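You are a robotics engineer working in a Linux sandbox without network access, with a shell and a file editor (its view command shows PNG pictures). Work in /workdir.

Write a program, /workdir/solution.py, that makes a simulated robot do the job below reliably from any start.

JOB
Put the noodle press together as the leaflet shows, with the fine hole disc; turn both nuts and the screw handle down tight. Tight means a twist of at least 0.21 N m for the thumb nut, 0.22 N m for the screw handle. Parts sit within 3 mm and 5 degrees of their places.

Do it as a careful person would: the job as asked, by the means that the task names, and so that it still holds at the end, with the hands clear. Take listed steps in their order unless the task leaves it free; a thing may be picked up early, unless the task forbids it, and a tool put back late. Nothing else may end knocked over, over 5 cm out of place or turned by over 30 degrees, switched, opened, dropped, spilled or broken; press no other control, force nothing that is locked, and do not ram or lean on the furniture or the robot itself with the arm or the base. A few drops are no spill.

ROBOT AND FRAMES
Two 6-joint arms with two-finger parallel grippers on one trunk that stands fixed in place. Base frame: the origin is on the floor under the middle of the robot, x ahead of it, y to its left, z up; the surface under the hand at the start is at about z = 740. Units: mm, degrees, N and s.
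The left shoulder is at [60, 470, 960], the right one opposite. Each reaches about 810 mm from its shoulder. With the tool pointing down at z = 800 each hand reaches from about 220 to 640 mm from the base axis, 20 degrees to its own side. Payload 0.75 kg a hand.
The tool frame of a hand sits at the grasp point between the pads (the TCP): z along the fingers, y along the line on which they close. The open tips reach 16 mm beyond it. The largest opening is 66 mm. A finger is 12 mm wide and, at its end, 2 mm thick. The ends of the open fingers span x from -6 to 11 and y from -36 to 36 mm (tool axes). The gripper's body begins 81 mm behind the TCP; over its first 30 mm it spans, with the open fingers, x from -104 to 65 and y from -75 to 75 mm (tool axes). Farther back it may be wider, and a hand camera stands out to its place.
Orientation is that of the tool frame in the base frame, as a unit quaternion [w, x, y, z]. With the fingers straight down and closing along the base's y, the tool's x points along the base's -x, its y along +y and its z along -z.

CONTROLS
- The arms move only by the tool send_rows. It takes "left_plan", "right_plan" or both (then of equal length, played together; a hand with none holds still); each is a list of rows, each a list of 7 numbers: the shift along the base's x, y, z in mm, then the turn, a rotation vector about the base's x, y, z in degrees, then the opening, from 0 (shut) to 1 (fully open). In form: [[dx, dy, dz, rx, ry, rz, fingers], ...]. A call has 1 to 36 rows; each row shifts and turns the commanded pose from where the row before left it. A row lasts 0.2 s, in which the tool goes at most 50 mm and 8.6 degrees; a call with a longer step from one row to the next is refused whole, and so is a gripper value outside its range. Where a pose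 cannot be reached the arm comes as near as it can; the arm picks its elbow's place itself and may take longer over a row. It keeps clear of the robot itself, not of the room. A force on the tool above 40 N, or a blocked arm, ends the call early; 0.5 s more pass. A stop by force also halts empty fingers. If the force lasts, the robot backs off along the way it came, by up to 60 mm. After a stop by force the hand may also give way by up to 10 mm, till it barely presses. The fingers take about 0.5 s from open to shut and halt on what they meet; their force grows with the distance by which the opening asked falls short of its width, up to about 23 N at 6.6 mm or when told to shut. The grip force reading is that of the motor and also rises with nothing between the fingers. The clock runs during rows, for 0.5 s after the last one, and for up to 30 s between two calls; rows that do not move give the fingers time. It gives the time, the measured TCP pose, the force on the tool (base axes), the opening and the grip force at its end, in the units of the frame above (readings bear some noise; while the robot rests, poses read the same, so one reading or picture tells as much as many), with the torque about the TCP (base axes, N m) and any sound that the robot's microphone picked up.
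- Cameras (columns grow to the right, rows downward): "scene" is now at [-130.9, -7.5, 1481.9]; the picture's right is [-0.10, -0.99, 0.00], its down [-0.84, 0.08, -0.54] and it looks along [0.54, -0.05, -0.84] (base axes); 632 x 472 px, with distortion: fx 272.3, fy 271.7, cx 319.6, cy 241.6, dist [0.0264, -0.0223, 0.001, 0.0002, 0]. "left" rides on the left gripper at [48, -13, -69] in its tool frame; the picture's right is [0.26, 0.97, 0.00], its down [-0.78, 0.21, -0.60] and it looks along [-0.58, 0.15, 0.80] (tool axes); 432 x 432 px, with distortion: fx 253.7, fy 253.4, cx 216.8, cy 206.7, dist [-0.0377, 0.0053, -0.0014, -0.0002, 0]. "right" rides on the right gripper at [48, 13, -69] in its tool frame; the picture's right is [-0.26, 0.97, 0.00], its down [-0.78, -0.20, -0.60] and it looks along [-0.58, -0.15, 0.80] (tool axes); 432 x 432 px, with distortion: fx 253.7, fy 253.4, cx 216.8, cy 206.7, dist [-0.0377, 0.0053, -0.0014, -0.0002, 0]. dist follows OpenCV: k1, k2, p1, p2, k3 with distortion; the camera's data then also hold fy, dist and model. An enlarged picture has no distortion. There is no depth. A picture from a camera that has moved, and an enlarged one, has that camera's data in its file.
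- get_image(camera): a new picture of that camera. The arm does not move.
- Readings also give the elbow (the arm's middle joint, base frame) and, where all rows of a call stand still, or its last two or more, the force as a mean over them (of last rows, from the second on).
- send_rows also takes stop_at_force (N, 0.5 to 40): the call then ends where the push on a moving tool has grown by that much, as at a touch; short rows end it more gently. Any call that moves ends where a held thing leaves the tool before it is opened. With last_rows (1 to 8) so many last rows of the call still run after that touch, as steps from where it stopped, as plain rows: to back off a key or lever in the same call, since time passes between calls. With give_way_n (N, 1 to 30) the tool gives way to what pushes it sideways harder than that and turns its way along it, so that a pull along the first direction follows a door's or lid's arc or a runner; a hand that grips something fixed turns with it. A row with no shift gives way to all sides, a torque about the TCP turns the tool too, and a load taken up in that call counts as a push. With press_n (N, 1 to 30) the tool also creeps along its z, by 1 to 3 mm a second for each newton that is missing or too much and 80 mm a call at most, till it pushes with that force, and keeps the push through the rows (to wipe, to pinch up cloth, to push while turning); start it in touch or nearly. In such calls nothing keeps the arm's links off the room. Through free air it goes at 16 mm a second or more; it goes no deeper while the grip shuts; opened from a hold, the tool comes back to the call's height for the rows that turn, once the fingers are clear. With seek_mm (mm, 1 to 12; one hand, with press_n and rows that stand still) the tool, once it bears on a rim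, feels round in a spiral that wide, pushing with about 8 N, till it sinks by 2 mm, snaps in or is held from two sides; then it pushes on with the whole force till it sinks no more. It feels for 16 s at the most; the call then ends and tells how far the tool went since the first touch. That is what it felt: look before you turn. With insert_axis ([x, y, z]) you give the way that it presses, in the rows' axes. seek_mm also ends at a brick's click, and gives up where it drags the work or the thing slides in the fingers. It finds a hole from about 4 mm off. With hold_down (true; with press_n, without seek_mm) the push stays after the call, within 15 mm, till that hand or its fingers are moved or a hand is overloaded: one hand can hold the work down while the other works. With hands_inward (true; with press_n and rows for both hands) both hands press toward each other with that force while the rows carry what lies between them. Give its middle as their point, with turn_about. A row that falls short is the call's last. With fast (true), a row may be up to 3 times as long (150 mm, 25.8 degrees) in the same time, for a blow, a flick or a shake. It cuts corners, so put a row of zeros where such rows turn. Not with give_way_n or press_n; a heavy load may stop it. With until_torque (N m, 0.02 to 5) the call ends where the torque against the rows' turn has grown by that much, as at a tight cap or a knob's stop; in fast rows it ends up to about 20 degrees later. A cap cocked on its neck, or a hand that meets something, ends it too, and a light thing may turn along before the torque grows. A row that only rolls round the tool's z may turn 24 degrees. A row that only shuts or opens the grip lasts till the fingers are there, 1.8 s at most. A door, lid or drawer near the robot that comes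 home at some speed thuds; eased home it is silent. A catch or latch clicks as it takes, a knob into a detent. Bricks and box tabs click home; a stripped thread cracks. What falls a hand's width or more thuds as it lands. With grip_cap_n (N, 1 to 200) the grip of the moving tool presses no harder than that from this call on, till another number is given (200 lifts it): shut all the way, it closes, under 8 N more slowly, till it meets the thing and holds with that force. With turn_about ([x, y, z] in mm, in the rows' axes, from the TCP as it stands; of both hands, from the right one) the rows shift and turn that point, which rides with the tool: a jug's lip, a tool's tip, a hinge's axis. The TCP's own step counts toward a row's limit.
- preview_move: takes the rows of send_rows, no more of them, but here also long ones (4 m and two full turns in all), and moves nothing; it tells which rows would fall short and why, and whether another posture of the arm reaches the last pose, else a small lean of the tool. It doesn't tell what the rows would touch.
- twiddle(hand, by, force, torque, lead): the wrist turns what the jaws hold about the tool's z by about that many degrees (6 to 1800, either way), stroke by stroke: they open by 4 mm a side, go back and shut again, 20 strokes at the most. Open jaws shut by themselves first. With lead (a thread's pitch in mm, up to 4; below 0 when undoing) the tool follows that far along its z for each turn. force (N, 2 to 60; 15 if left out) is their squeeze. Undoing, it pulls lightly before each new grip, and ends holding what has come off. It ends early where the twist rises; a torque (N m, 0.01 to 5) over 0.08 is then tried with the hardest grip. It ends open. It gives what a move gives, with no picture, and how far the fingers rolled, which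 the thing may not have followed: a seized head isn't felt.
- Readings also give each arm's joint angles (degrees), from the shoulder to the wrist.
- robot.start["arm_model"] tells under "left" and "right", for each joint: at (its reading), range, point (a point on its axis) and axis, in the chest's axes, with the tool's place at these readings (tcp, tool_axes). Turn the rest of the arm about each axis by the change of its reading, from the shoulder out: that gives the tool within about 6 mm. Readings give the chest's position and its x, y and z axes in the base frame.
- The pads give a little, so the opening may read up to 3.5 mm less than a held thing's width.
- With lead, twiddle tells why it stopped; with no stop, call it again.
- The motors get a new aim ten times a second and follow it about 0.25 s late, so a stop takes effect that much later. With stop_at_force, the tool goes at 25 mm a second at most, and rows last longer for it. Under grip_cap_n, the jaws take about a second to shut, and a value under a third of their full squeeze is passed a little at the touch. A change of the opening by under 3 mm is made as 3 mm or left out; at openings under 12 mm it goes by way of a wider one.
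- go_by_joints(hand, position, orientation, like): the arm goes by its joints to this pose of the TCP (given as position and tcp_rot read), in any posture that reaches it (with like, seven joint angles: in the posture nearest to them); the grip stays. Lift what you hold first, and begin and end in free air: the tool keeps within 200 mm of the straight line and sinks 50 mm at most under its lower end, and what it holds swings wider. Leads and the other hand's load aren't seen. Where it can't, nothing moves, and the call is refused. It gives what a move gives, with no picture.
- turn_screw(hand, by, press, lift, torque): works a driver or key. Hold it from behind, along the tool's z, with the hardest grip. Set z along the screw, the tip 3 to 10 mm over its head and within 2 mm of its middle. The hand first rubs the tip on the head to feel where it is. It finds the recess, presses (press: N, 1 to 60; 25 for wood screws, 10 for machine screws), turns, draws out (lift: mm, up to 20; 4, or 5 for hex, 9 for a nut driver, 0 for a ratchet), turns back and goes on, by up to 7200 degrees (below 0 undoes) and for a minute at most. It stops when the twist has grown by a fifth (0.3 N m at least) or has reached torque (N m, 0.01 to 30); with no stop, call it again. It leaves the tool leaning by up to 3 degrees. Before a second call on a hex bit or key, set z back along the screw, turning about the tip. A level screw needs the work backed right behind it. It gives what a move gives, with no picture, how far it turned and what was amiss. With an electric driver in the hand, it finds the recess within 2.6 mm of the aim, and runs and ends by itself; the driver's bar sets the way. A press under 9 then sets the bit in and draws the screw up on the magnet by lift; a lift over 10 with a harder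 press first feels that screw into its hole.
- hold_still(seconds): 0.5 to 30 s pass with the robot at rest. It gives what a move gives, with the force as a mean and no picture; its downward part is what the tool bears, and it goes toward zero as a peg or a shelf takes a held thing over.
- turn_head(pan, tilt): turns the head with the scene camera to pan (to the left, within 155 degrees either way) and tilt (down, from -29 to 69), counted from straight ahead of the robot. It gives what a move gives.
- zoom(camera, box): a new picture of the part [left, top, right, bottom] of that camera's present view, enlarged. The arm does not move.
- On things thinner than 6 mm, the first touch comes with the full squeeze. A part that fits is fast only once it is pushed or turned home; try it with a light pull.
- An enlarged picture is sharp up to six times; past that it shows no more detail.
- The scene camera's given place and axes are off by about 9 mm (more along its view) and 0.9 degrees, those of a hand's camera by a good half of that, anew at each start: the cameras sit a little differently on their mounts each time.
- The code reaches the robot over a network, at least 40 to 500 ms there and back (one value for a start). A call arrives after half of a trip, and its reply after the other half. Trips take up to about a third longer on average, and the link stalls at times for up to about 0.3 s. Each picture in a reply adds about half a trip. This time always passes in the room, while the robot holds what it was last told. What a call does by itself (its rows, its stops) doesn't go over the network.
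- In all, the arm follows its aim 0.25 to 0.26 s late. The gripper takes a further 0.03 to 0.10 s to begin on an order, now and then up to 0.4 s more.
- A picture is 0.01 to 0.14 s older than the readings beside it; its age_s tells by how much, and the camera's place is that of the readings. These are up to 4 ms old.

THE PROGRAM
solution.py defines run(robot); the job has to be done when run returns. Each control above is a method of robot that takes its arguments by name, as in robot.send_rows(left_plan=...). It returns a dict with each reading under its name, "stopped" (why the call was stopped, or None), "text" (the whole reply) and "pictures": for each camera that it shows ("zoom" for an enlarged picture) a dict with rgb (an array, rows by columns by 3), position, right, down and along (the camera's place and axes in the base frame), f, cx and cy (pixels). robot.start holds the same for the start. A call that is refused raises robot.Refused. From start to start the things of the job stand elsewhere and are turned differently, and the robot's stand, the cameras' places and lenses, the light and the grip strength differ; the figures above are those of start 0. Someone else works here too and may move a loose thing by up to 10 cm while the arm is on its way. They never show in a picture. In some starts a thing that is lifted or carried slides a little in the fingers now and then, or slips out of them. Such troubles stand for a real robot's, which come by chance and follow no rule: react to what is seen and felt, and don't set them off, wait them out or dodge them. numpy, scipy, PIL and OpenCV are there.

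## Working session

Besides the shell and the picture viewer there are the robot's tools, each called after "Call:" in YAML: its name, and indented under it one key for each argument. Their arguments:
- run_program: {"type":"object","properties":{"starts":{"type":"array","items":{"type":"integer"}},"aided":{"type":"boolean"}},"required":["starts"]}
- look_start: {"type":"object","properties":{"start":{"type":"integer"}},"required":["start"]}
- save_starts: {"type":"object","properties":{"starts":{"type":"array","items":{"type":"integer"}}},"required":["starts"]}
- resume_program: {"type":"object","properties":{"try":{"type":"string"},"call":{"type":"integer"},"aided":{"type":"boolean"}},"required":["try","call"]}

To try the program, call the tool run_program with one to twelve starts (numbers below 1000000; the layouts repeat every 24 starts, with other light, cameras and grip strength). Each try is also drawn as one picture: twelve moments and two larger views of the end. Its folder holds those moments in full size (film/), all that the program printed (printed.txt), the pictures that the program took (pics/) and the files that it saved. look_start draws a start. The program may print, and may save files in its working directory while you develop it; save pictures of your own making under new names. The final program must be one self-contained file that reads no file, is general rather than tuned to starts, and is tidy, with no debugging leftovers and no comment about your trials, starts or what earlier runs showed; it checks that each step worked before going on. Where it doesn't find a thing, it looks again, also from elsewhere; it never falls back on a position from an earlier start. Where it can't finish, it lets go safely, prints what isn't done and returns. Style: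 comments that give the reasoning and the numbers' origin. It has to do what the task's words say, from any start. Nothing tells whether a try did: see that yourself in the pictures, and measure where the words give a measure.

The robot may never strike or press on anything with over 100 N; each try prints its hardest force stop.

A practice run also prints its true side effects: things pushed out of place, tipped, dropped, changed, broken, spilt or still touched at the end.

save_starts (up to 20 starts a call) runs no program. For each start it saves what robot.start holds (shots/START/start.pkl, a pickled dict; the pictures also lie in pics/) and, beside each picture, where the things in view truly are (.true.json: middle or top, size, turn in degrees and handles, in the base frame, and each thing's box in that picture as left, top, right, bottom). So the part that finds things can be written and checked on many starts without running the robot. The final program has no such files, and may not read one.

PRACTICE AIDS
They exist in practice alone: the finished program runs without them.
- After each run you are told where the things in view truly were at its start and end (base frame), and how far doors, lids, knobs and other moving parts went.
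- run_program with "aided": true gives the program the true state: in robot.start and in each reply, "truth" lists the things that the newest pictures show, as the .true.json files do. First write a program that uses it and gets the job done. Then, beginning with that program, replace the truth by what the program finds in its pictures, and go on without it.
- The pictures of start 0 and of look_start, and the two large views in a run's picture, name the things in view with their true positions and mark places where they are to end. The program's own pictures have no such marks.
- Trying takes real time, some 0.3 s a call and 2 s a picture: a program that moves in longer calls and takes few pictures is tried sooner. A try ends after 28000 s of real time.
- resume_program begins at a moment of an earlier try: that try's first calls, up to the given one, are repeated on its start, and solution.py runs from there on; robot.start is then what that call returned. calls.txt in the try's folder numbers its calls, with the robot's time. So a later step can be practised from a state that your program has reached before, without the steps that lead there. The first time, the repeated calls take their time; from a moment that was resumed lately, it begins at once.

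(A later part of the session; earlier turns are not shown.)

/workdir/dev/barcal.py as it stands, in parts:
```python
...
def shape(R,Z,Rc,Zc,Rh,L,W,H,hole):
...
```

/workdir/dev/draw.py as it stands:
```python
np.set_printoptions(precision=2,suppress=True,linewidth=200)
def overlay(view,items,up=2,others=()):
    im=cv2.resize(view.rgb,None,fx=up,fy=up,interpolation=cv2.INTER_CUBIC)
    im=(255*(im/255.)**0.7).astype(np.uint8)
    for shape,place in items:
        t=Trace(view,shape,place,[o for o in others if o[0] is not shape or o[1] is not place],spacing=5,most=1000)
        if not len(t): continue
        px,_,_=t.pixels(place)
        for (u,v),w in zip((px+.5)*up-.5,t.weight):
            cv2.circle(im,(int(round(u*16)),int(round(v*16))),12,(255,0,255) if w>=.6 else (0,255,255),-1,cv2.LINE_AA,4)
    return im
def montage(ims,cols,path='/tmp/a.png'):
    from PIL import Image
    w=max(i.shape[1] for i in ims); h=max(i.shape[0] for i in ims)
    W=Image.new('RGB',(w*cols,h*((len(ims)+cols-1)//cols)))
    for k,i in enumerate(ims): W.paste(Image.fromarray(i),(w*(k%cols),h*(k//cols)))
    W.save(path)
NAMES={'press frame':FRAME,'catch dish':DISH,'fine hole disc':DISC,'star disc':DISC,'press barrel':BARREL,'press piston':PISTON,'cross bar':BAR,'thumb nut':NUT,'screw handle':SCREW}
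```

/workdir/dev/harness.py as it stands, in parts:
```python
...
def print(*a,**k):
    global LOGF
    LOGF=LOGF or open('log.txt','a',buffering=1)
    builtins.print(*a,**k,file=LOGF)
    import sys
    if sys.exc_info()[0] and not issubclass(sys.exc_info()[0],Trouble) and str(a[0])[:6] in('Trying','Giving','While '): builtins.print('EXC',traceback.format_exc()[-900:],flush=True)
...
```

View /tmp/a.png

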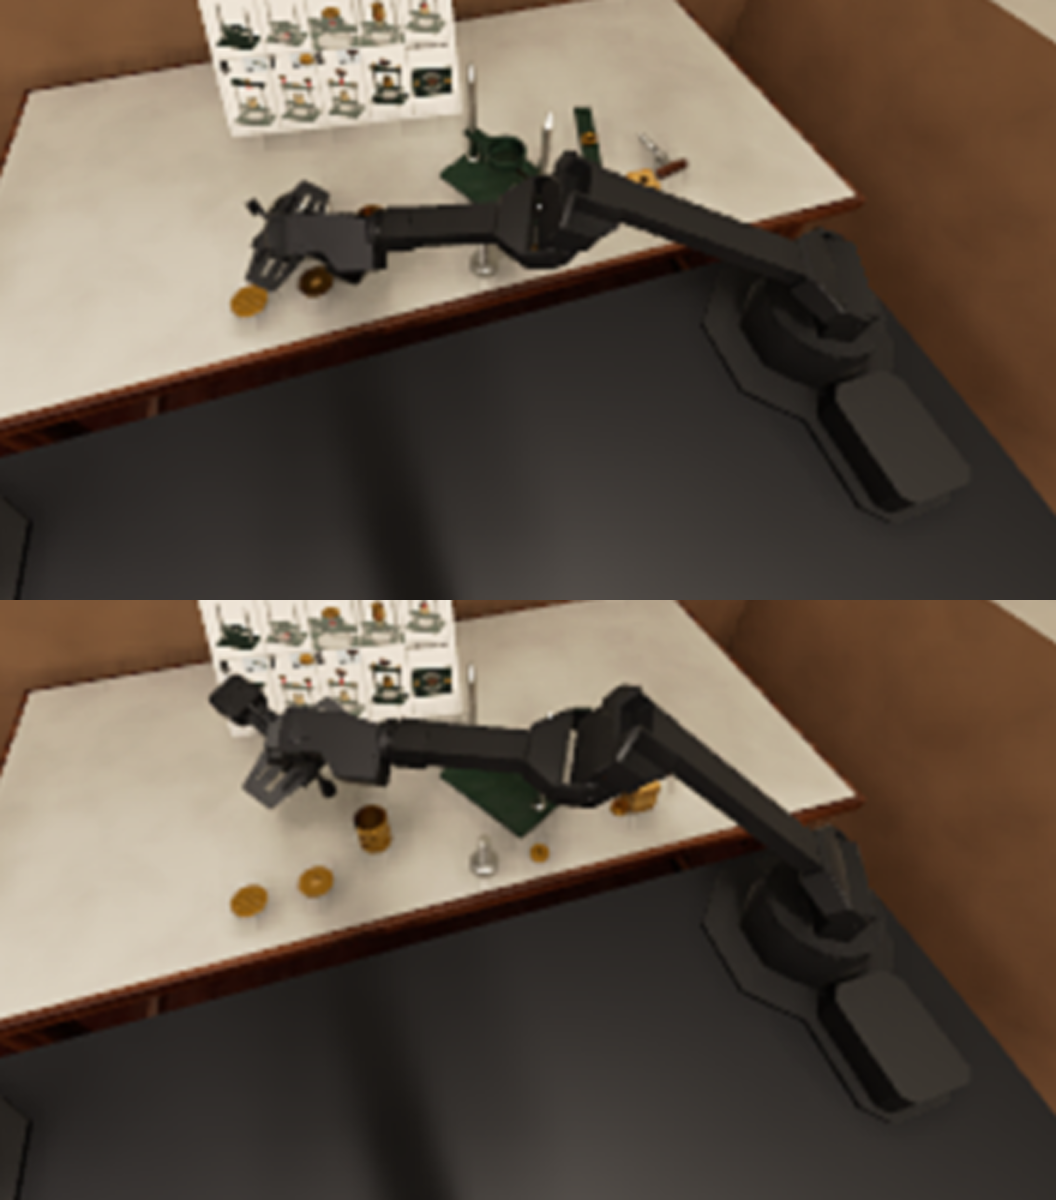

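```bash
cd /workdir && python3 - <<'E'
import json,os
d='/workdir/runs/051_start15'
calls=[(int(l.split()[0]),float(l.split()[1]),l.split()[3]) for l in open(d+'/calls.txt') if l[0].isdigit()]
s=''
last=0
for n,t,name in calls:
    if name=='zoom': s+='z'
    else: s+=' %d(%.1f)'%(n,t-last)
    last=t
    if n>480: break
print(s)
E
sed -n 1395,1668p solution.py
```

```text
 1(5.7) 2(2.4)zzzzzzzzzzzz 15(19.2) 16(1.7)z 18(1.7)z 20(1.8)z 22(3.8)z 24(4.8)z 26(5.9) 27(2.6) 28(1.6)z 30(1.7)z 32(1.7)z 34(1.8)z 36(4.9)z 38(6.9)zzzzzzzzzzzz 51(31.5) 52(3.5)z 54(3.5)z 56(2.5) 57(1.4) 58(2.0)z 60(2.2)z 62(1.9) 63(1.5) 64(2.2)z 66(3.6)zzzzzzzzzzzz 79(19.9) 80(3.8)zzz 84(5.8)zzzzzzzzzzzz 97(23.9)z 99(1.9)z 101(3.4) 102(3.0) 103(3.0) 104(3.0) 105(3.0)z 107(2.1) 108(1.4) 109(1.6) 110(2.0)z 112(8.4) 113(1.0)z 115(2.4) 116(1.8) 117(1.5) 118(1.5) 119(1.8)z 121(6.4)zzzzzzzzzzzz 134(8.0) 135(8.0) 136(3.2)z 138(1.5)z 140(1.6) 141(1.2) 142(2.2) 143(2.2) 144(3.0) 145(2.4) 146(2.8) 147(3.3) 148(1.0)z 150(3.5) 151(1.0) 152(2.2) 153(3.2) 154(3.2) 155(2.4) 156(3.2) 157(2.3) 158(3.2)z 160(1.6) 161(1.2) 162(2.8) 163(3.2) 164(3.2) 165(2.1) 166(2.9) 167(3.3) 168(3.1)z 170(1.3) 171(1.4) 172(1.5) 173(8.0) 174(3.2)zzzzzzzzzzzz 187(12.2)z 189(1.9)z 191(3.3) 192(3.2)z 194(2.1) 195(1.4) 196(1.6) 197(2.7) 198(1.4)z 200(8.6) 201(4.0)zz 204(2.4)z 206(2.8)z 208(2.3)z 210(3.3) 211(3.0) 212(3.0)z 214(3.6) 215(3.0) 216(3.1)z 218(2.0) 219(1.6) 220(1.9) 221(2.8) 222(2.7) 223(1.6)zz 226(8.7) 227(1.0)zz 230(8.4)zzzzzzzzzzzz 243(8.3)z 245(2.0)z 247(3.2) 248(3.3)z 250(3.4) 251(3.2) 252(3.3) 253(3.1)z 255(2.1)z 257(2.1) 258(1.6) 259(2.4)z 261(8.4) 262(8.0) 263(1.0)zz 266(2.6)z 268(3.2) 269(3.0) 270(3.0) 271(3.0) 272(3.0)z 274(3.4) 275(2.9) 276(3.0) 277(3.0) 278(3.1) 279(2.9)z 281(3.3) 282(3.0)z 284(1.5) 285(1.6) 286(1.4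) 287(2.0)zz 290(3.7)zzzzzzzzzzzz 303(2.9) 304(5.2)z 306(1.9)z 308(3.5) 309(3.2)z 311(3.3) 312(3.0) 313(3.0) 314(3.0)z 316(2.1) 317(1.5) 318(1.6) 319(2.2)z 321(3.7)zz 324(2.4)z 326(3.3) 327(3.2) 328(3.0)z 330(2.3) 331(1.6) 332(1.6) 333(1.2) 334(2.0)zz 337(3.5)zzzzzzzzzzzz 350(2.8) 351(3.9)z 353(1.9)z 355(3.3) 356(3.0) 357(3.1)z 359(2.1) 360(1.4) 361(1.6) 362(2.0)z 364(4.7)zz 367(1.9)z 369(3.2)z 371(2.5) 372(1.4) 373(4.4) 374(1.6) 375(1.4) 376(2.0)zz 379(3.5)zzzzzzzzzzzz 392(2.3) 393(3.2)z 395(1.8)z 397(3.3)z 399(2.0) 400(1.4) 401(1.7) 402(2.0)z 404(7.8)zz 407(1.7)z 409(3.2) 410(3.1)z 412(2.4) 413(1.4) 414(2.4) 415(1.6) 416(1.4) 417(1.8)zz 420(3.2)zzzzzzzzzzzz 433(2.3) 434(6.9)z 436(1.8)z 438(3.5) 439(3.0) 440(3.0)z 442(2.1) 443(1.9) 444(1.6) 445(2.0)z 447(8.4) 448(2.2)zz 451(1.7)z 453(3.2) 454(3.0) 455(3.0)z 457(3.3) 458(3.0) 459(3.1)z 461(3.3) 462(3.0) 463(3.0) 464(3.0)z 466(3.3) 467(3.0) 468(3.0) 469(3.0)z 471(2.2) 472(1.6)z 474(2.7) 475(8.0) 476(3.0)z 478(3.4) 479(3.0)z 481(2.4)
class Rig:
    def __init__(self, robot):
        self.robot, self.last = robot, robot.start
        self.belief, self.things = Belief(), []
        self.ghosts = []  # kinds and last poses of things that went missing since the table was last looked over
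        self.near = ZONE[0, 0]  # how near to the robot the table is known to reach
        self.arms = [Arm(self, "left"), Arm(self, "right")]
        self.head = Camera(self, "scene", None, [9.0] * 3 + [0.9] * 3)

    def ask(self, name, **arguments):
        try:
            return getattr(self.robot, name)(**arguments)
        except self.robot.Refused as refusal:
            raise Trouble(f"the robot refused {name}: {refusal}") from refusal

    def call(self, name, **arguments):
        self.last = self.ask(name, **arguments)
        for arm in self.arms:
            arm.update()
        return self.last

    def other(self, arm):
        return self.arms[arm is self.arms[0]]

    # ---- looking

    def blockers(self, view, *but):
        out = [(thing.shape, thing.place) for thing in self.things if thing not in but]
        for arm in self.arms:
            if arm not in but:
                out.append((jaws(arm.opening), arm.place))
            if arm is not view.camera.arm:
                out.append((Balls(arm.balls()[1]), np.eye(4)))
        return out

    def shown(self, view, thing):
        """How many samples of a thing that picture would show, were it where it is thought to be."""
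        return len(Trace(view, thing.shape, thing.place, self.blockers(view, thing)))

    def fitted(self, view, node, start):
        view.place = view.camera.place
        shape = jaws(node.opening) if node in self.arms else node.shape
        spread, blockers = self.belief.expect(node, view.camera)[1], self.blockers(view, node)
        if start is not None:
            return refine(view, shape, start, node.place, spread, blockers, 5)
        fit = locate(view, shape, node.place, spread, blockers)
        if fit.score < 0.7:
            # The belief may be surer than it should be: a far better fit at three times the doubt overrules it.
            free = locate(view, shape, node.place, 9 * spread, blockers)
            if free.merit > max(fit.merit + 0.1, 0.5):
                return free
        return fit

    def observe(self, view, node, least=0.45, start=None):
        """Fits a thing, or an arm's own fingers, to a picture and learns from the fit if it is a good one.
        Given a start, the fit is sought only there."""
        fit = self.fitted(view, node, start)
        good = fit.score > least and fit.count >= 12 and fit.surprise < 45
        if good:
            self.belief.take(node, view.camera, fit)
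            view.place = view.camera.place
        # From above, the cross bar hides all of the frame but its base, which is too far down to tell where
        # the studs are. So the bar is fitted as well, and has the last word.
        for bar in self.things if start is None and (good or fit.count < 12) else ():
            if bar.kind is BAR and bar.parent is node:
                self.observe(view, bar, least=0.55)
        return good

    def picture(self, camera, *things, points=None):
        """A picture of these things (or of those points), wide enough for the doubt about where they are."""
        doubt = max(np.sqrt(np.trace(self.belief.between(thing, camera)[1][:3, :3])) for thing in things)
        return camera.shoot(np.vstack([thing.outline for thing in things]) if points is None else points, 5 + 2 * doubt)

    def look(self, camera, *things, points=None):
        """Gives those of the things that one new picture shows."""
        view = self.picture(camera, *things, points=points)
        return [thing for thing in things if self.observe(view, thing)]

    def confirm(self, camera, thing):
        """Makes sure that a loose thing is still about where it was. One that has gone is forgotten."""
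        was = thing.outline
        thing.loosen(flat(0.7, 0.5))
        view = self.picture(camera, thing)
        if self.observe(view, thing):
            return
        # Where the hand or its load hides most of it, the scene camera is asked.
        shown = self.shown(view, thing)
        if shown < 120 and self.look(self.head, thing) or shown < 25:
            return
        # It may have been nudged, or else it may lean on something.
        for doubt in (flat(10, 8), [0, 0, 6, 7, 7, 0]):
            thing.loosen(doubt)
            if self.observe(self.picture(camera, thing), thing, least=0.5):
                if cdist(thing.outline, was).min(1).max() < 8:
                    return
                break
        else:
            thing.refuted.append(thing.middle)
            self.forget(thing)
        raise Trouble(f"the {thing.name} is not where it was")

    def forget(self, thing):
        """Has a thing searched for anew, along with what it bears."""
        gone = [other for other in self.things if other in thing.stack]
        self.things = [other for other in self.things if other not in gone]
        self.ghosts += [(other.kind, other.place) for other in gone if other.parent not in self.arms]
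        thing.put(None, thing.place, np.zeros(6))
        thing.raised, thing.moved = 0.0, True
        for arm in self.arms:
            arm.load = None if arm.load is thing else arm.load

    def ground(self, points, stands=False):
        """How high over the table a thing would lie at each of these points; on a stand only if it is a disc."""
        out = np.zeros(len(points))
        for thing in self.things:
            x, y, _ = abs(apply(inv(thing.place), points)).T
            if thing.kind is FRAME:
                out[(x < 95) & (y < 65)] = BASE_TOP
            elif thing.kind is STAND and stands:
                out[np.hypot(x, y) < 15] = STAND_TOP
        return out

    def candidates(self, view, masks, thing, lies, zone):
        """The merit and the pose of each place at which a picture may show the thing, in one of these lies."""
        def ground(points):
            return np.maximum(thing.raised, self.ground(points, kind is DISC) * (kind is not FRAME))

        # What a thing bears has moved with it.
        kind, borne = thing.kind, thing.stack[1:]
        blockers = self.blockers(view, thing, *borne)
        doubt = np.diag(np.square([5, 5, 0.012 * (view.eye[2] - TABLE), 1, 1, 4]))
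        taken = Obstacles([(other.kind, other.place) for other in self.things
                           if other.root is not thing and other.kind is not LEAFLET])
        places = scan(view, masks, kind, lies, ground, blockers, zone)
        if thing.moved and kind is not FRAME:
            aslant = (leaning(kind, place, view.eye, taken) for place in places)
            places += [place for place in aslant if place is not None]
        for place in places:
            carried = [(other.shape, place @ inv(thing.place) @ other.place) for other in borne]
            fit = locate(view, kind.shape, place, doubt, blockers + carried)
            shown = fit.count / max(len(Trace(view, kind.shape, fit.place, spacing=4.0, whole=True)), 1)
            merit = fit.merit * min(1, 0.35 + shown, 0.4 + colour_share(view, masks, kind, fit.place)[0])
            # The fit may float a little along the line of sight; the thing itself lies on the ground.
            lying = nudged(place, gap(place, fit.place) * (0, 0, 0, 0, 0, 1))
            start = apply(lying, kind.shape.middle)
            middle = sighted(view.eye, apply(fit.place, kind.shape.middle), start[2])
            lying = shifted(lying, middle - start)
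            # Its middle is in no other thing, though its rim may seem to be, if it leans on one.
            free = taken.room(moved_balls(lying, np.r_[kind.balls, [[*kind.shape.middle, 8]]]), table=False) > -8
            if free and view.camera.arm:
                yield merit, lying
            elif free and all(norm(middle - point) > 12 for point in thing.refuted):
                # From afar, chance fits reach 0.5; and what has gone astray is seldom far from where it was.
                yield merit - thing.moved * np.interp(norm(middle - thing.middle), (150, 400), (0, 0.15)), lying

    def discover(self, view, things, zone=ZONE):
        """Searches a picture for things whose places are unknown or in doubt, and takes in those that it finds."""
        masks = colours(view) if things else None
        for thing in things:
            kind, known = thing.kind, thing in self.things
            found = list(self.candidates(view, masks, thing, kind.lies, zone))
            if thing.moved and kind.fallen:
                found += self.candidates(view, masks, thing, kind.fallen, zone)
            merit, best = max(found, key=rating, default=(0, None))
            # True fits score 0.5 to 0.95. It takes more to move a known thing than to find a missing one, and
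            # least to find the frame, which looks like nothing else.
            enough = 0.35 if kind is FRAME else 0.55 if known else 0.45
            if merit < enough or known and norm(apply(best, kind.shape.middle) - thing.middle) < 8:
                continue
            # Of the turns that look alike, the one nearest to its last keeps what it bears on the right side.
            turn = yaw_of(thing.place) - yaw_of(best)
            thing.put(None, best @ spun(turn - wrap(turn, kind.period or 360)), flat(25, 8))
            if norm(swing(best[2, :3], kind.rest[2, :3])) > 3:
                thing.loosen([0, 0, 3, 5, 5, 0])  # what has fallen or leans may rest at another slant
            self.things += [other for other in thing.stack if other not in self.things]
            self.observe(view, thing, start=thing.place)

    # ---- keeping clear

    def layout(self, but=()):
        return [(thing.kind, thing.place) for thing in self.things if thing not in but] + self.ghosts

    def obstacles(self, arm):
        return Obstacles(self.layout(but=[arm.load]), np.vstack(self.other(arm).balls()))

    def swept(self, arm, q):
        """Balls for the arm at these joint angles, with what it carries."""
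        balls = list(arm.balls(q))
        if arm.load:
            balls.append(moved_balls(arm.at(q) @ arm.load.local, arm.load.kind.balls))
        return np.vstack(balls)

    def free_way(self, arm, q):
        """A path by the joints, as low as 20 mm of room on the way allows (less where it starts and ends)."""
        def ladder(q):
            """Ever higher poses over this one: straight up while that is in reach, then by the shoulder."""
            rungs = [q]
            for _ in range(6):
                top = rungs[-1]
                higher = arm.solve(shifted(arm.at(top), 55 * UP), top)
                if higher is None:
                    by = np.clip(top[1] + 35, 0, 9)
                    higher = top + (0, -by, 0, 0, np.clip(HIGH[4] - 3 - top[4], 0, by), 0)
                rungs.append(higher)
            return rungs

        def clear(q, margin):
            tip = arm.at(q)[:3, 3]
            need = min(margin, *(room - 1.5 + margin * norm(tip - place) / 130 for room, place in ends))
            return obstacles.room(self.swept(arm, q)) > need

        obstacles = self.obstacles(arm)
        ends = [(obstacles.room(self.swept(arm, end)), arm.at(end)[:3, 3]) for end in (arm.goal, q)]
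        up, down = ladder(arm.goal), ladder(q)
        # While something is missing it may be anywhere, so the hand first rises over the tallest of the things.
        lowest = sum(arm.at(rung)[2, 3] < TABLE + 300 for rung in up[:-1]) if self.ghosts else 0
        for margin in (20, 10, 4):
            for first, last in sorted(itertools.product(range(lowest, 7), range(7)), key=sum):
                stops = up[:first + 1] + down[last::-1]
                if all(clear(point, margin) for point in arm.eased(stops, 14)):
                    return arm.eased(stops, margin + 8 if arm.load else margin + 18)
        return None

    def back_out(self, arm):
        """Takes a hand that cannot rise to where it can: straight back or sideways, whichever has the most room."""
        def room(way):
            shifts = [way * k / 8 for k in range(1, 9)] + [way + 30 * UP, way + 60 * UP]
            joints = [arm.solve(shifted(tool, by), arm.goal) for by in shifts]
            return sum(-99 if q is None else -np.exp(-obstacles.room(self.swept(arm, q)) / 4) for q in joints)

        tool, obstacles = arm.at(arm.goal), self.obstacles(arm)
        ways = [length * way for length in (45, 90) for way in (-tool[:3, 2], UP, *unit(ring_of(1, 0.1, 12)))]
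        arm.glide(shifted(tool, max(ways, key=room)), 6)

    def travel(self, arm, q):
        path = self.free_way(arm, q)
        if path is None:
            self.back_out(arm)
            path = self.free_way(arm, q)
        if path is None:
            raise Trouble(f"there is no free way for the {arm.hand} hand")
        arm.follow(path)

    def park(self, arm):
        if abs(arm.goal - PARK).max() > 8:
            self.travel(arm, PARK)

    # ---- choosing poses

    def vantage(self, arm, points, distance, rolls=range(-150, 151, 30), but=None):
        """Joint angles at which the hand's camera has the best sight of the points, past the open fingers.
        Where tall things leave no room at that distance, it looks from farther off or more from the side."""
        obstacles, best, point = self.obstacles(arm), (np.inf, None), points.mean(0)
        blockers = [(thing.shape, thing.place) for thing in self.things if thing is not but]
        for times, aside, tilt, roll in itertools.product((1, 1.3, 1.65), (0, -35, 35), (0, 15, 30, 45), rolls):
            cost = 4 * (times - 1) + abs(aside) / 50 + tilt / 30
            if cost < best[0] and (tilt or not aside):
                turn = rot((0, 0, bearing(point - arm.link.shoulder) + aside)) @ rot((0, 180 - tilt, 0)) @ rot((0, 0, roll))
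                tool = pose(point - turn @ apply(arm.camera.local, unit((0, -0.22, 1)) * distance * times), turn)
                cost += arm.strain([tool], obstacles, least=25)
                if cost < best[0]:
                    cost += 5 * hidden(points, (tool @ arm.camera.local)[:3, 3], blockers).mean()
                    best = min(best, (cost, arm.solve(tool)), key=rating)
        return best[1]


# ---------------------------------------------------------------- where to take a thing, and how to get it to its place

# hold is the tool's pose in the thing's frame. A plumb grip is one by which the wrist can screw the thing home;
# a backward one is left along the fingers, as there is no room above it.
Grip = collections.namedtuple("Grip", "hold width opening cost plumb backward", defaults=[False])
Move = collections.namedtuple("Move", "cost thing arm grip seat")
HOVER = 6.0  # the height over a rim from which a thing is lowered
```

```bash
cd /workdir && python3 - <<'E'
import json,os
d='/workdir/runs/051_start15'
calls=[(int(l.split()[0]),float(l.split()[1]),l.split()[3]) for l in open(d+'/calls.txt') if l[0].isdigit()]
s=''
last=0
for n,t,name in calls:
    if n>=420:
        if name=='zoom': s+='z'
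        else: s+=' %d(%.1f)'%(n,t-last)
    last=t
print(s.replace('zzzzzzzzzzzz','\nSURVEY\n'))
E
cat dev/harness.py; cat dev/log.py | head -120; cat tools/build.sh; ls src
```

```text
 420(3.2)
SURVEY
 433(2.3) 434(6.9)z 436(1.8)z 438(3.5) 439(3.0) 440(3.0)z 442(2.1) 443(1.9) 444(1.6) 445(2.0)z 447(8.4) 448(2.2)zz 451(1.7)z 453(3.2) 454(3.0) 455(3.0)z 457(3.3) 458(3.0) 459(3.1)z 461(3.3) 462(3.0) 463(3.0) 464(3.0)z 466(3.3) 467(3.0) 468(3.0) 469(3.0)z 471(2.2) 472(1.6)z 474(2.7) 475(8.0) 476(3.0)z 478(3.4) 479(3.0)z 481(2.4) 482(1.6)z 484(1.8) 485(1.4) 486(1.9) 487(1.2)z 489(4.0) 490(3.0) 491(1.2) 492(1.4) 493(3.8) 494(1.5) 495(3.8)z 497(3.4) 498(1.2) 499(1.4) 500(3.8) 501(1.4) 502(3.8)z 504(3.4) 505(1.2) 506(1.4) 507(3.9) 508(1.4) 509(3.8)z 511(1.7) 512(1.4) 513(3.8) 514(1.8) 515(3.8)z 517(3.3) 518(3.0) 519(3.0) 520(1.3) 521(1.4) 522(3.8) 523(1.4) 524(3.9)z 526(3.4) 527(1.2) 528(1.4) 529(3.8) 530(1.8) 531(3.8)z 533(3.4) 534(1.2) 535(1.4) 536(3.8) 537(1.4) 538(3.8)z 540(1.7) 541(1.4) 542(9.6) 543(1.4) 544(1.4) 545(1.4) 546(1.6) 547(1.5) 548(1.8)z 550(5.1)
SURVEY
 563(2.3) 564(3.6)z 566(1.9)z 568(3.5) 569(3.0) 570(3.0)z 572(3.3) 573(3.0) 574(3.0)z 576(2.1) 577(1.4) 578(1.6) 579(1.4) 580(8.2) 581(2.2)
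SURVEY
 594(7.2)zz 597(1.7)z 599(4.1) 600(3.8)z 602(4.1)z 604(4.1)z 606(4.3) 607(3.8) 608(3.8) 609(3.8) 610(3.8)z 612(4.1) 613(3.8)z 615(2.3) 616(1.6)z 618(2.8) 619(7.8) 620(3.8)z 622(2.3) 623(1.6)z 625(2.8) 626(8.0) 627(5.6) 628(3.9) 629(3.8) 630(3.8) 631(3.8)z 633(3.8)z 635(3.8)z 637(2.4) 638(1.4)z 640(1.9) 641(1.4) 642(2.1) 643(1.2)z 645(3.6) 646(3.1) 647(1.3) 648(2.0) 649(3.8) 650(1.4) 651(3.8)z 653(1.6) 654(1.4) 655(4.0) 656(1.8) 657(3.8)z 659(3.4) 660(3.0) 661(3.0) 662(1.3) 663(1.4) 664(3.9) 665(1.8) 666(3.8)z 668(3.4) 669(3.0) 670(3.0) 671(1.2) 672(1.4) 673(3.8) 674(1.4) 675(3.8)z 677(3.4) 678(1.3) 679(1.4) 680(3.8) 681(1.2) 682(3.8)z 684(3.4) 685(1.2) 686(1.5) 687(8.0) 688(1.6) 689(1.8) 690(3.8)z 692(3.4) 693(3.0) 694(3.0) 695(3.0) 696(1.3) 697(1.6) 698(10.0) 699(1.7) 700(1.3) 701(3.8)z 703(3.4) 704(1.3) 705(1.4) 706(3.0) 707(1.4) 708(1.4) 709(1.4) 710(1.4) 711(1.6) 712(1.4) 713(1.8)z 715(7.2)
SURVEY
 728(3.1) 729(3.2)z 731(1.8)z 733(3.2) 734(3.0) 735(3.0)z 737(2.0) 738(1.4) 739(1.6) 740(2.0)z 742(9.2) 743(5.5)zz 746(2.5) 747(5.2) 748(1.6) 749(2.5)z 751(3.8)zz 754(1.7)z 756(3.4) 757(3.2)z 759(3.4)z 761(3.5)z 763(2.4) 764(1.4) 765(3.6)z 767(2.0) 768(1.4) 769(1.6) 770(3.4) 771(1.4)z 773(3.9) 774(3.2) 775(1.8) 776(1.2) 777(1.4) 778(3.8) 779(2.2) 780(1.6) 781(2.6)z 783(2.8) 784(1.2) 785(1.4) 786(2.6) 787(2.3) 788(1.6) 789(2.6)z 791(3.8) 792(3.0) 793(1.8) 794(1.2) 795(1.4) 796(2.6) 797(1.4) 798(1.6) 799(2.6)z 801(2.5) 802(1.2) 803(1.4) 804(2.6) 805(1.8) 806(1.6) 807(2.8)z 809(3.7) 810(3.2) 811(1.9) 812(1.2) 813(1.3) 814(2.6) 815(1.9) 816(1.6) 817(2.6)z 819(2.7) 820(1.2) 821(1.4) 822(2.6) 823(1.4) 824(1.7) 825(2.6)z 827(2.9) 828(1.2) 829(1.4) 830(2.6) 831(1.4) 832(1.6) 833(2.7)z 835(2.5) 836(1.2) 837(1.6) 838(2.6) 839(1.8) 840(1.7) 841(2.6)z 843(2.7) 844(1.2) 845(1.4)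 846(2.6) 847(2.3) 848(1.5) 849(2.7)z 851(3.7) 852(3.0) 853(1.9) 854(1.2) 855(1.4) 856(6.6) 857(1.4) 858(1.7) 859(2.6)z 861(2.9) 862(1.3) 863(1.4) 864(6.6) 865(2.3) 866(1.6) 867(2.6)z 869(2.7) 870(1.2) 871(1.4) 872(2.6) 873(1.4) 874(1.4) 875(1.4) 876(1.4) 877(1.4) 878(1.6) 879(1.3) 880(1.9)z 882(3.5)
SURVEY
 895(4.9) 896(1.4)zz 899(8.7) 900(1.5)zz 903(8.0)
# ======== DEV HARNESS ========
import pickle,time,os,traceback,json,resource,builtins
exec(open('/workdir/dev/draw.py').read())
LOGF=None
def print(*a,**k):
    global LOGF
    LOGF=LOGF or open('log.txt','a',buffering=1)
    builtins.print(*a,**k,file=LOGF)
    import sys
    if sys.exc_info()[0] and not issubclass(sys.exc_info()[0],Trouble) and str(a[0])[:6] in('Trying','Giving','While '): builtins.print('EXC',traceback.format_exc()[-900:],flush=True)
def say(*a): builtins.print(*a,flush=True); print(*a)
class Spy:
    def __init__(s,robot): s._r=robot; s.start=robot.start; s.n=0; s.truth={}; s.t=0; s._note(robot.start); s.f=open('readings.txt','a',buffering=1)
    def _note(s,r):
        s.t=r.get('time',s.t)
        if r.get('truth'): s.now=r['truth']; s.truth.update({t['name']+(str(i) if 'nut' in t['name'] else ''):t for i,t in enumerate(r['truth'])})
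    def __getattr__(s,name):
        f=getattr(s._r,name)
        if name=='Refused': return f
        def g(**kw):
            s.n+=1; r=f(**kw); s._note(r)
            if name!='zoom':
                h='left' if 'left_plan' in kw else 'right'
                s.f.write(json.dumps([s.n,s.t,h,len(kw.get(h+'_plan',[])),*[r.get(h+'_'+k) for k in('position','joint angles','ft_force','torque','opening','finger_force')],r.get('stopped')])+'\n')
            if r.get('stopped'): print('  !! stop at call',s.n,name,r['stopped'])
            if 'heard' in r.get('text','').lower(): print('  !! sound at',s.n,[l for l in r['text'].split('\n') if 'heard' in l.lower()])
            return r
        return g
SPY=None; LOGV=[]
_fitted=Rig.fitted
def fitted(self,*a,**k):
    f=_fitted(self,*a,**k); LOGV[:]=[f]; return f
Rig.fitted=fitted
_observe=Rig.observe
def observe(self,view,node,*a,**k):
    before=node.place; cam=view.camera
    ok=_observe(self,view,node,*a,**k); f=LOGV[-1]
    name=getattr(node,'name','fingers'); d=gap(before,f.place)
    tr=''
    if "now" in SPY.__dict__ and node not in self.arms:
        T=[t for t in SPY.now if NAMES.get(t['name']) is node.kind]
        if T:
            t=min(T,key=lambda t:norm(node.middle-t['centre'])); tr=' err %s tilt %.1f/%s'%(np.round(node.middle-t['centre'],1),tilt_of(node.place),t.get('tilt'))
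    print('    [%d] %s sees %-7s %s sc %.2f n %d sur %.1f d %s%s'%(SPY.n,cam.name,name,'ok' if ok else 'NO',f.score,f.count,f.surprise,np.round(d,1),tr))
    os.makedirs('ov',exist_ok=True); big=view.width>700
    if not big or not os.path.exists('ov/%04d.pkl'%SPY.n) or not ok:
        pickle.dump(dict(jpg=cv2.imencode('.jpg',view.rgb,[cv2.IMWRITE_JPEG_QUALITY,95])[1],f=view.f,cx=view.cx,cy=view.cy,place=view.place,cam=cam.name,
            things=[(t.kind.name,t.place) for t in self.things],jaws=[(a.opening,a.place) for a in self.arms],name=name,fit=f.place,ok=ok,prior=before,
            spread=self.belief.expect(node,cam)[1],truth=SPY.__dict__.get('now')),open('ov/%04d.pkl'%SPY.n,'wb'))
    return ok
Rig.observe=observe
_settle=Arm.settle
def settle(self,tool,*a,**k):
    n=SPY.n; _settle(self,tool,*a,**k); print('    settle %s in %d: %s'%(self.hand,SPY.n-n,gap(self.place,tool)))
Arm.settle=settle
def _globals():
    return {k:v for k,v in globals().items() if isinstance(v,(Kind,type)) and getattr(v,'__module__',None)==Kind.__module__}
def checkpoint(job,label=''):
    G=_globals(); ids={id(v):k for k,v in G.items()}; ids.update({id(v.shape):k+'.shape' for k,v in G.items() if isinstance(v,Kind)})
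    class P(pickle.Pickler):
        def persistent_id(s,o): return 'robot' if o is job.rig.robot else ids.get(id(o))
    job.rig.last={k:v for k,v in job.rig.last.items() if k!='pictures'}
    with open('ck_%d.pkl'%SPY.n,'wb') as f: P(f).dump(job)
    print('== checkpoint',SPY.n,label,'t=%.0f cpu=%.0f'%(SPY.t,time.process_time()))
def restore(path):
    class U(pickle.Unpickler):
        def persistent_load(s,k): return SPY if k=='robot' else eval(k)
    job=U(open(path,'rb')).load(); SPY.n=int(path.split('_')[-1][:-4])
    r0=[a.read for a in job.rig.arms]
    job.rig.call('hold_still',seconds=0.5)
    print('restored; arms off by',[gap(r,a.read) for r,a in zip(r0,job.rig.arms)])
    return job
def spy(robot):
    global SPY
    SPY=Spy(robot); return SPY
def truth(*names):
    for t in SPY.__dict__.get('now',[]):
        if any(n in t['name'].split() for n in names) and t['centre'][2]>758 or t['centre'][2]<700: print('    TRUTH',*[v for k,v in t.items() if k not in('box','size')])
def guarded(job,f):
    try: f()
    except Exception:
        checkpoint(job,'CRASH'); raise
np.set_printoptions(precision=1,suppress=True,linewidth=200)
# ======== DEV LOGGING ========
def _wrap(name,before=None,after=None,owner=None):
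    G=globals(); f=getattr(owner,name) if owner else G[name]
    def g(*a,**k):
        if before: before(*a,**k)
        r=f(*a,**k)
        if after: after(r,*a,**k)
        return r
    setattr(owner,name,g) if owner else G.__setitem__(name,g)
def T(): return '[%d t=%.0f]'%(SPY.n,SPY.t)
def tr(thing): truth(thing.kind.name,'frame')
EV=[]
def ev(s): EV.append(s)
_wrap('pick',lambda rig,a,t,g:print(T(),'PICK',t.name,a.hand,'from',t.place[:3,3],'tilt %.0f'%tilt_of(t.place@g.hold@pose(turn=(180,0,0))),'w',g.width,'back',g.backward),
      lambda r,rig,a,t,g:print(T(),'  picked',a.reading('opening'),a.reading('finger_force'),'in hand',gap(inv(g.hold),t.local)))
_wrap('lay_down',lambda rig,a,s:(print(T(),'LAY',a.load.name,s.place[:3,3]),ev('lay '+a.load.name)))
_wrap('set_down',lambda rig,a:(print(T(),'SETDOWN',a.load.name),ev('SETDOWN '+a.load.name)))
_wrap('bring',lambda rig,a,s:print(T(),'BRING',a.load.name))
_wrap('drag',lambda rig,f,h:(print(T(),'HAUL',h.arm.hand,h.post,len(h.path),gap(h.path[0],h.path[-1]),[t.name for t in h.in_way]),ev('haul %s %d'%(h.arm.hand,10*len(h.path)))),lambda r,rig,f,h:(print(T(),'  hauled',gap(h.path[-1],f.place)),truth('frame','dish')))
_wrap('pull',lambda rig,f,h,s:print(T(),' PULL',len(s),gap(s[0],s[-1]),'cost %.1f'%pinch(rig,h,f,s)[0]),lambda r,rig,f,h,s:(print(T(),'  pulled',gap(s[-1],f.place)),ev('pull')))
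_wrap('line_up',None,lambda r,rig,arm,seat,w:print(T(),'  lined',gap(seat.way(inv(arm.load.local))[-2],arm.place)))
_wrap('push',None,lambda r,arm,*a,**k:print('    push short',r,arm.reading('ft_force')),Arm)
_wrap('let_go',lambda arm,parent,*a:print(T(),'  let go',arm.load.name,parent and (inv(parent.place)@arm.load.place)[:3,3],'tilt %.1f'%tilt_of(arm.load.place),'tool',parent and (inv(parent.place)@arm.place)[:3,3]))
def _insp(r,rig,arm,thing,*a,**k):
    print(T(),'  inspected',thing.name,thing.local[:3,3],'tilt %.1f'%tilt_of(thing.local),'world',gap(thing.root.place,thing.place)[:2]); tr(thing)
    ev('%s@%.1f'%(thing.name,norm(thing.local[:2,3])))
_wrap('inspect',None,_insp)
_wrap('insert',None,lambda r,rig,arm,seat,w:print(T(),'  inserted'))
_wrap('take_again',None,lambda r,rig,arm,thing,seat:print(T(),'  stroke',thing.name,np.array(misfit(thing,seat)),'off',gap(arm.place,over_thread(arm,thing)),'open',arm.reading('opening'),arm.reading('finger_force')))
_tighten=tighten
def tighten(arm,idle):
    ser=[]; f=arm.follow
    def note():
        y=''
        if 'now' in SPY.__dict__ and os.environ.get('YAW','1'):
            SPY.zoom(camera=arm.hand,box=[100,150,330,380]); c=[t for t in SPY.now if t['name'] in('thumb nut','screw handle')]
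            if c: y='/%.0f'%min(c,key=lambda t:norm((arm.place[:3,3]-t['centre'])[:2]))['yaw']
        ser.append('%.0f:%.2f%s'%(arm.q[5],arm.twist,y))
    def follow(*a,**k):
        r=f(*a,**k); note(); return r
    note(); arm.follow=follow
    try: r=_tighten(arm,idle)
    finally: del arm.follow
    note()
    print(T(),'  TWIST %.2f idle %.2f'%(r,idle),arm.reading('opening'),arm.reading('finger_force'),' '.join(ser)); ev('%.2f'%r)
    return r
_wrap('fold',None,lambda r,rig,arm,f:print(T(),'  folded %.1f'%norm(swing(-arm.load.local[:3,2],UP)),apply(arm.load.local,HANDLE)))
_wrap('advance',lambda job,thing,*a:checkpoint(job,thing.name),lambda r,job,thing,s,w:(print(T(),'ADVANCED',thing.name,r,np.array(misfit(thing,s))),r and ev('['+thing.name+']')),Job)
_wrap('rehearse',None,lambda r,job,h=None:print('  rehearsed',h and (h.arm.hand,len(h.path)),r[0],'%.1f'%r[1]),Job)
_wrap('wake',None,lambda r,job:print(T(),'WOKE near',job.rig.near,'missing',[t.name for t in job.loose+[job.leaflet] if t not in job.rig.things]),Job)
_wrap('forget',lambda rig,t:print(T(),'  FORGET',t.name,t.place[:3,3]),None,Rig)
_wrap('back_out',lambda rig,a:(print(T(),'  BACK OUT'),ev('backout')),None,Rig)
_wrap('sweep',lambda job,t,*a:(print(T(),'  SWEEP',t.name),ev('sweep')),None,Job)
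_wrap('put_aside',lambda job,a:print(T(),'  PUT ASIDE'),None,Job)
def _cap(job,*a,**k):
    if SPY.t>float(os.environ.get('CAP',2900)): raise SystemError('TIME CAP')
_wrap('survey',_cap,None,Job)
_ti=Trouble.__init__
def _trouble(self,*a):
    _ti(self,*a); print(T(),'TROUBLE',*a); ev('!%d %s'%(SPY.n,*a))
Trouble.__init__=_trouble
_hc=hole_count
def hole_count(*a):
    n=_hc(*a); print('    holes',n); return n
_init=Job.__init__
def _remember(job,robot):
    global JOB
    JOB=job; _init(job,robot)
Job.__init__=_remember
def _end(job):
    say('; '.join(EV)[-1500:])
    say(T(),'END cpu %.0f rss %d'%(time.process_time(),resource.getrusage(resource.RUSAGE_SELF).ru_maxrss/1024),'pending',[s[0].name for s in job.pending()])
_run=run
def run(robot):
    try: _run(spy(robot))
    except SystemError: ev('TIME CAP')
    except Exception:
        print(traceback.format_exc()); checkpoint(JOB,'CRASH'); raise
    finally: _end(JOB)
def resume(robot,path):
    spy(robot); job=restore(path)
    def go():
        try: job.build()
        except Trouble as t: print('Giving up',t)
        job.leave()
    try: guarded(job,go)
    finally: _end(job)
_wrap('turn_over',lambda rig,t:(print(T(),'TURN OVER',t.name),ev('turnover '+t.name)),lambda r,rig,t:print(T(),'  turned over',t.local[:3,3],tilt_of(t.local)))
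_wrap('grasp',None,lambda r,rig,a,t,g:print(T(),'  grasped',a.hand,a.reading('opening'),a.reading('finger_force')))
#!/usr/bin/env python3
import glob,sys,os
os.chdir('/workdir')
s='\n\n\n'.join(open(f).read().strip('\n') for f in sorted(glob.glob('src/*.py'))+sys.argv[1:])+'\n'
exec(compile(s,'s','exec'),{'__name__':'s'}); open('solution.py','w').write(s); print(s.count('\n'),'lines')
10_geom.py
20_shape.py
30_parts.py
40_fit.py
50_kin.py
55_belief.py
60_room.py
70_arm.py
75_find.py
80_rig.py
85_plan.py
87_handle.py
88_thread.py
90_job.py
```

```bash
cd /workdir && sed -n 563,598p runs/051_start15/calls.txt | tr '\n' ';'; ls runs/051_start15/pics | grep -E '^(56|57|58|59).*png' | tr '\n' ' '; cat > solution.py <<'E'
def run(robot):
    import cv2
    print(robot.start["text"])
    for camera in ("right", "scene"):
        robot.get_image(camera=camera)
    print(robot.hold_still(seconds=1)["text"])
    robot.zoom(camera="scene", box=[250, 150, 500, 340])
E
```

```text
563 1061.5 s send_rows;564 1065.1 s send_rows;565 1065.4 s zoom;566 1067.3 s send_rows;567 1067.6 s zoom;568 1071.1 s send_rows;569 1074.1 s send_rows;570 1077.1 s send_rows;571 1077.5 s zoom;572 1080.8 s send_rows;573 1083.8 s send_rows;574 1086.8 s send_rows;575 1087.1 s zoom;576 1089.2 s send_rows;577 1090.6 s send_rows;578 1092.2 s send_rows;579 1093.6 s send_rows;580 1101.8 s send_rows;581 1104.0 s send_rows;582 1104.3 s zoom;583 1104.8 s zoom;584 1105.3 s zoom;585 1105.7 s zoom;586 1106.2 s zoom;587 1106.6 s zoom;588 1107.1 s zoom;589 1107.5 s zoom;590 1108.0 s zoom;591 1108.4 s zoom;592 1108.8 s zoom;593 1109.3 s zoom;594 1116.5 s send_rows;595 1116.8 s zoom;596 1117.3 s zoom;597 1119.0 s send_rows;598 1119.3 s zoom;562_zoom.png 571_zoom.png 579_zoom.png 586_zoom.png 596_zoom.png 598_zoom.png 599_zoom.png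 
```

Call:
resume_program:
  try: "051_start15"
  call: 579

```text
start 15: the program ran to its end; ended at 1097 s after 4 calls; force stops 1, the hardest at 50 N; side effects: np nut1 is still touched; picture: runs/052_start15/film.png
truly, at the start (base frame, mm): press frame middle [474.0, -214.0, 850.0], turned -159.0 degrees; catch dish middle [460.0, 263.0, 748.0], turned 24.0 degrees; fine hole disc middle [345.0, 183.0, 753.0], turned -86.0 degrees; press barrel middle [407.0, -5.0, 770.0], turned 163.0 degrees; press piston middle [312.0, -154.0, 777.0], turned 47.0 degrees; cross bar middle [503.0, -405.0, 751.0], turned 165.0 degrees; thumb nut middle [306.0, -240.0, 748.0], turned -75.0 degrees; thumb nut middle [353.0, -395.0, 748.0], turned -154.0 degrees; screw handle middle [444.0, -509.0, 752.0], turned -79.0 degrees; star disc middle [350.0, 90.0, 753.0], turned -90.0 degrees
truly, at the end (base frame, mm): press frame middle [455.0, -232.0, 850.0], turned -150.0 degrees; catch dish middle [456.0, -232.0, 762.0], turned 121.0 degrees; fine hole disc middle [455.0, -232.0, 816.0], turned -44.0 degrees; press barrel middle [456.0, -232.0, 848.0], turned 111.0 degrees; press piston middle [456.0, -233.0, 855.0], turned 8.0 degrees; cross bar middle [456.0, -232.0, 941.0], turned -150.0 degrees; thumb nut middle [390.0, -269.0, 952.0], turned -82.0 degrees; thumb nut middle [352.0, -395.0, 751.0], turned -154.0 degrees; screw handle middle [444.0, -509.0, 752.0], turned -79.0 degrees
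time: 1093.6
left_position: [276.6, 468.0, 1109.9]
left_tcp_rot: [0.004, 0.002, 1.0, -0.004]
left_ft_force: [-0.4, -0.2, 0.2]
left_torque: [0.0, 0.0, 0.02]
left_opening: 12.5
left_finger_force: 0.0
left_joint angles: [0.1, -26.4, 0.0, 106.0, 0.5, 100.0, 0.0]
left_elbow: [-20.0, 470.0, 1255.1]
right_position: [352.5, -396.2, 763.4]
right_tcp_rot: [-0.006, 0.565, 0.825, -0.014]
right_ft_force: [-1.8, -0.2, 2.9]
right_torque: [-0.03, 0.03, -0.08]
right_opening: 28.7
right_finger_force: 33.3
right_joint angles: [14.4, 19.7, 0.0, 130.2, -0.9, 31.9, 84.0]
right_elbow: [211.9, -431.1, 1223.0]
right joints allow a turn about the tool's z of: [90.0, -260.0]
chest position: [-0.2, 0.1, 960.1]
chest axes: [[1.0, -0.0001, 0.0001], [0.0001, 1.0, 0.0], [-0.0001, 0.0, 1.0]]
head pan, tilt: [-16.7, 50.9]
stops so far: 1, the hardest at 50 N
stopped in row 4 (right hand): the force on the tool passed its limit at 50 N (the readings are from after the stop); the commanded pose is now the measured one
time: 1096.3
left_position: [276.6, 468.1, 1109.9]
left_tcp_rot: [0.004, 0.002, 1.0, -0.004]
left_ft_force: [0.6, 0.4, 0.2]
left_mean force: [0.15, 0.19, 0.04]
left_torque: [0.01, 0.02, -0.02]
left_opening: 12.5
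left_finger_force: 0.0
left_joint angles: [0.1, -26.4, 0.0, 106.0, 0.5, 100.0, 0.0]
left_elbow: [-20.0, 470.0, 1255.1]
right_position: [352.7, -396.2, 762.4]
right_tcp_rot: [-0.006, 0.565, 0.825, -0.013]
right_ft_force: [-1.2, -0.5, 3.1]
right_mean force: [-1.61, -0.39, 3.68]
right_torque: [-0.01, 0.12, -0.08]
right_opening: 28.7
right_finger_force: 33.3
right_joint angles: [14.5, 19.8, 0.0, 130.3, -0.9, 31.5, 84.0]
right_elbow: [213.0, -431.0, 1222.1]
chest position: [-0.1, 0.1, 960.1]
chest axes: [[1.0, 0.0, 0.0], [0.0, 1.0, 0.0], [0.0, 0.0, 1.0]]
head pan, tilt: [-16.7, 50.9]
stops so far: 1, the hardest at 50 N
```

```bash
cd /workdir && cp /tmp/solution_051.py solution.py && cmp solution.py /tmp/solution_051.py && echo restored; ls runs | tail -2
```

```text
restored
051_start21
052_start15
```

```bash
cd /workdir; cmp solution.py /tmp/solution_051.py && echo same; ls runs/052_start15 runs/052_start15/pics runs/052_start15/film; python3 - <<'E'
import cv2,numpy as np,glob
fs=[f for f in sorted(glob.glob('/workdir/runs/052_start15/pics/*.png'))]
print(fs)
fs=fs[-3:]
ims=[cv2.imread(f) for f in fs]
ims=[cv2.resize(i,(int(i.shape[1]*520/i.shape[0]),520)) for i in ims]
w=max(ims[0].shape[1]+ims[1].shape[1],ims[2].shape[1]*2)
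out=np.zeros((520+800,max(w,1100),3),np.uint8)
out[:520,:ims[0].shape[1]]=ims[0]; out[:520,ims[0].shape[1]:ims[0].shape[1]+ims[1].shape[1]]=ims[1]
z=cv2.imread(fs[2]); z=cv2.resize(z,(int(z.shape[1]*800/z.shape[0]),800)); out[520:,:z.shape[1]]=z
cv2.imwrite('/tmp/a.png',out)
E
```

```text
same
runs/052_start15:
calls.txt
film
film.png
pics
printed.txt
solution.py

runs/052_start15/film:
00_0s.png
01_38s.png
02_82s.png
03_135s.png
04_205s.png
05_292s.png
06_363s.png
07_509s.png
08_629s.png
09_775s.png
10_1062s.png
11_1097s.png

runs/052_start15/pics:
629_right.json
629_right.png
630_scene.json
630_scene.png
632_zoom.json
632_zoom.png
['/workdir/runs/052_start15/pics/629_right.png', '/workdir/runs/052_start15/pics/630_scene.png', '/workdir/runs/052_start15/pics/632_zoom.png']
```

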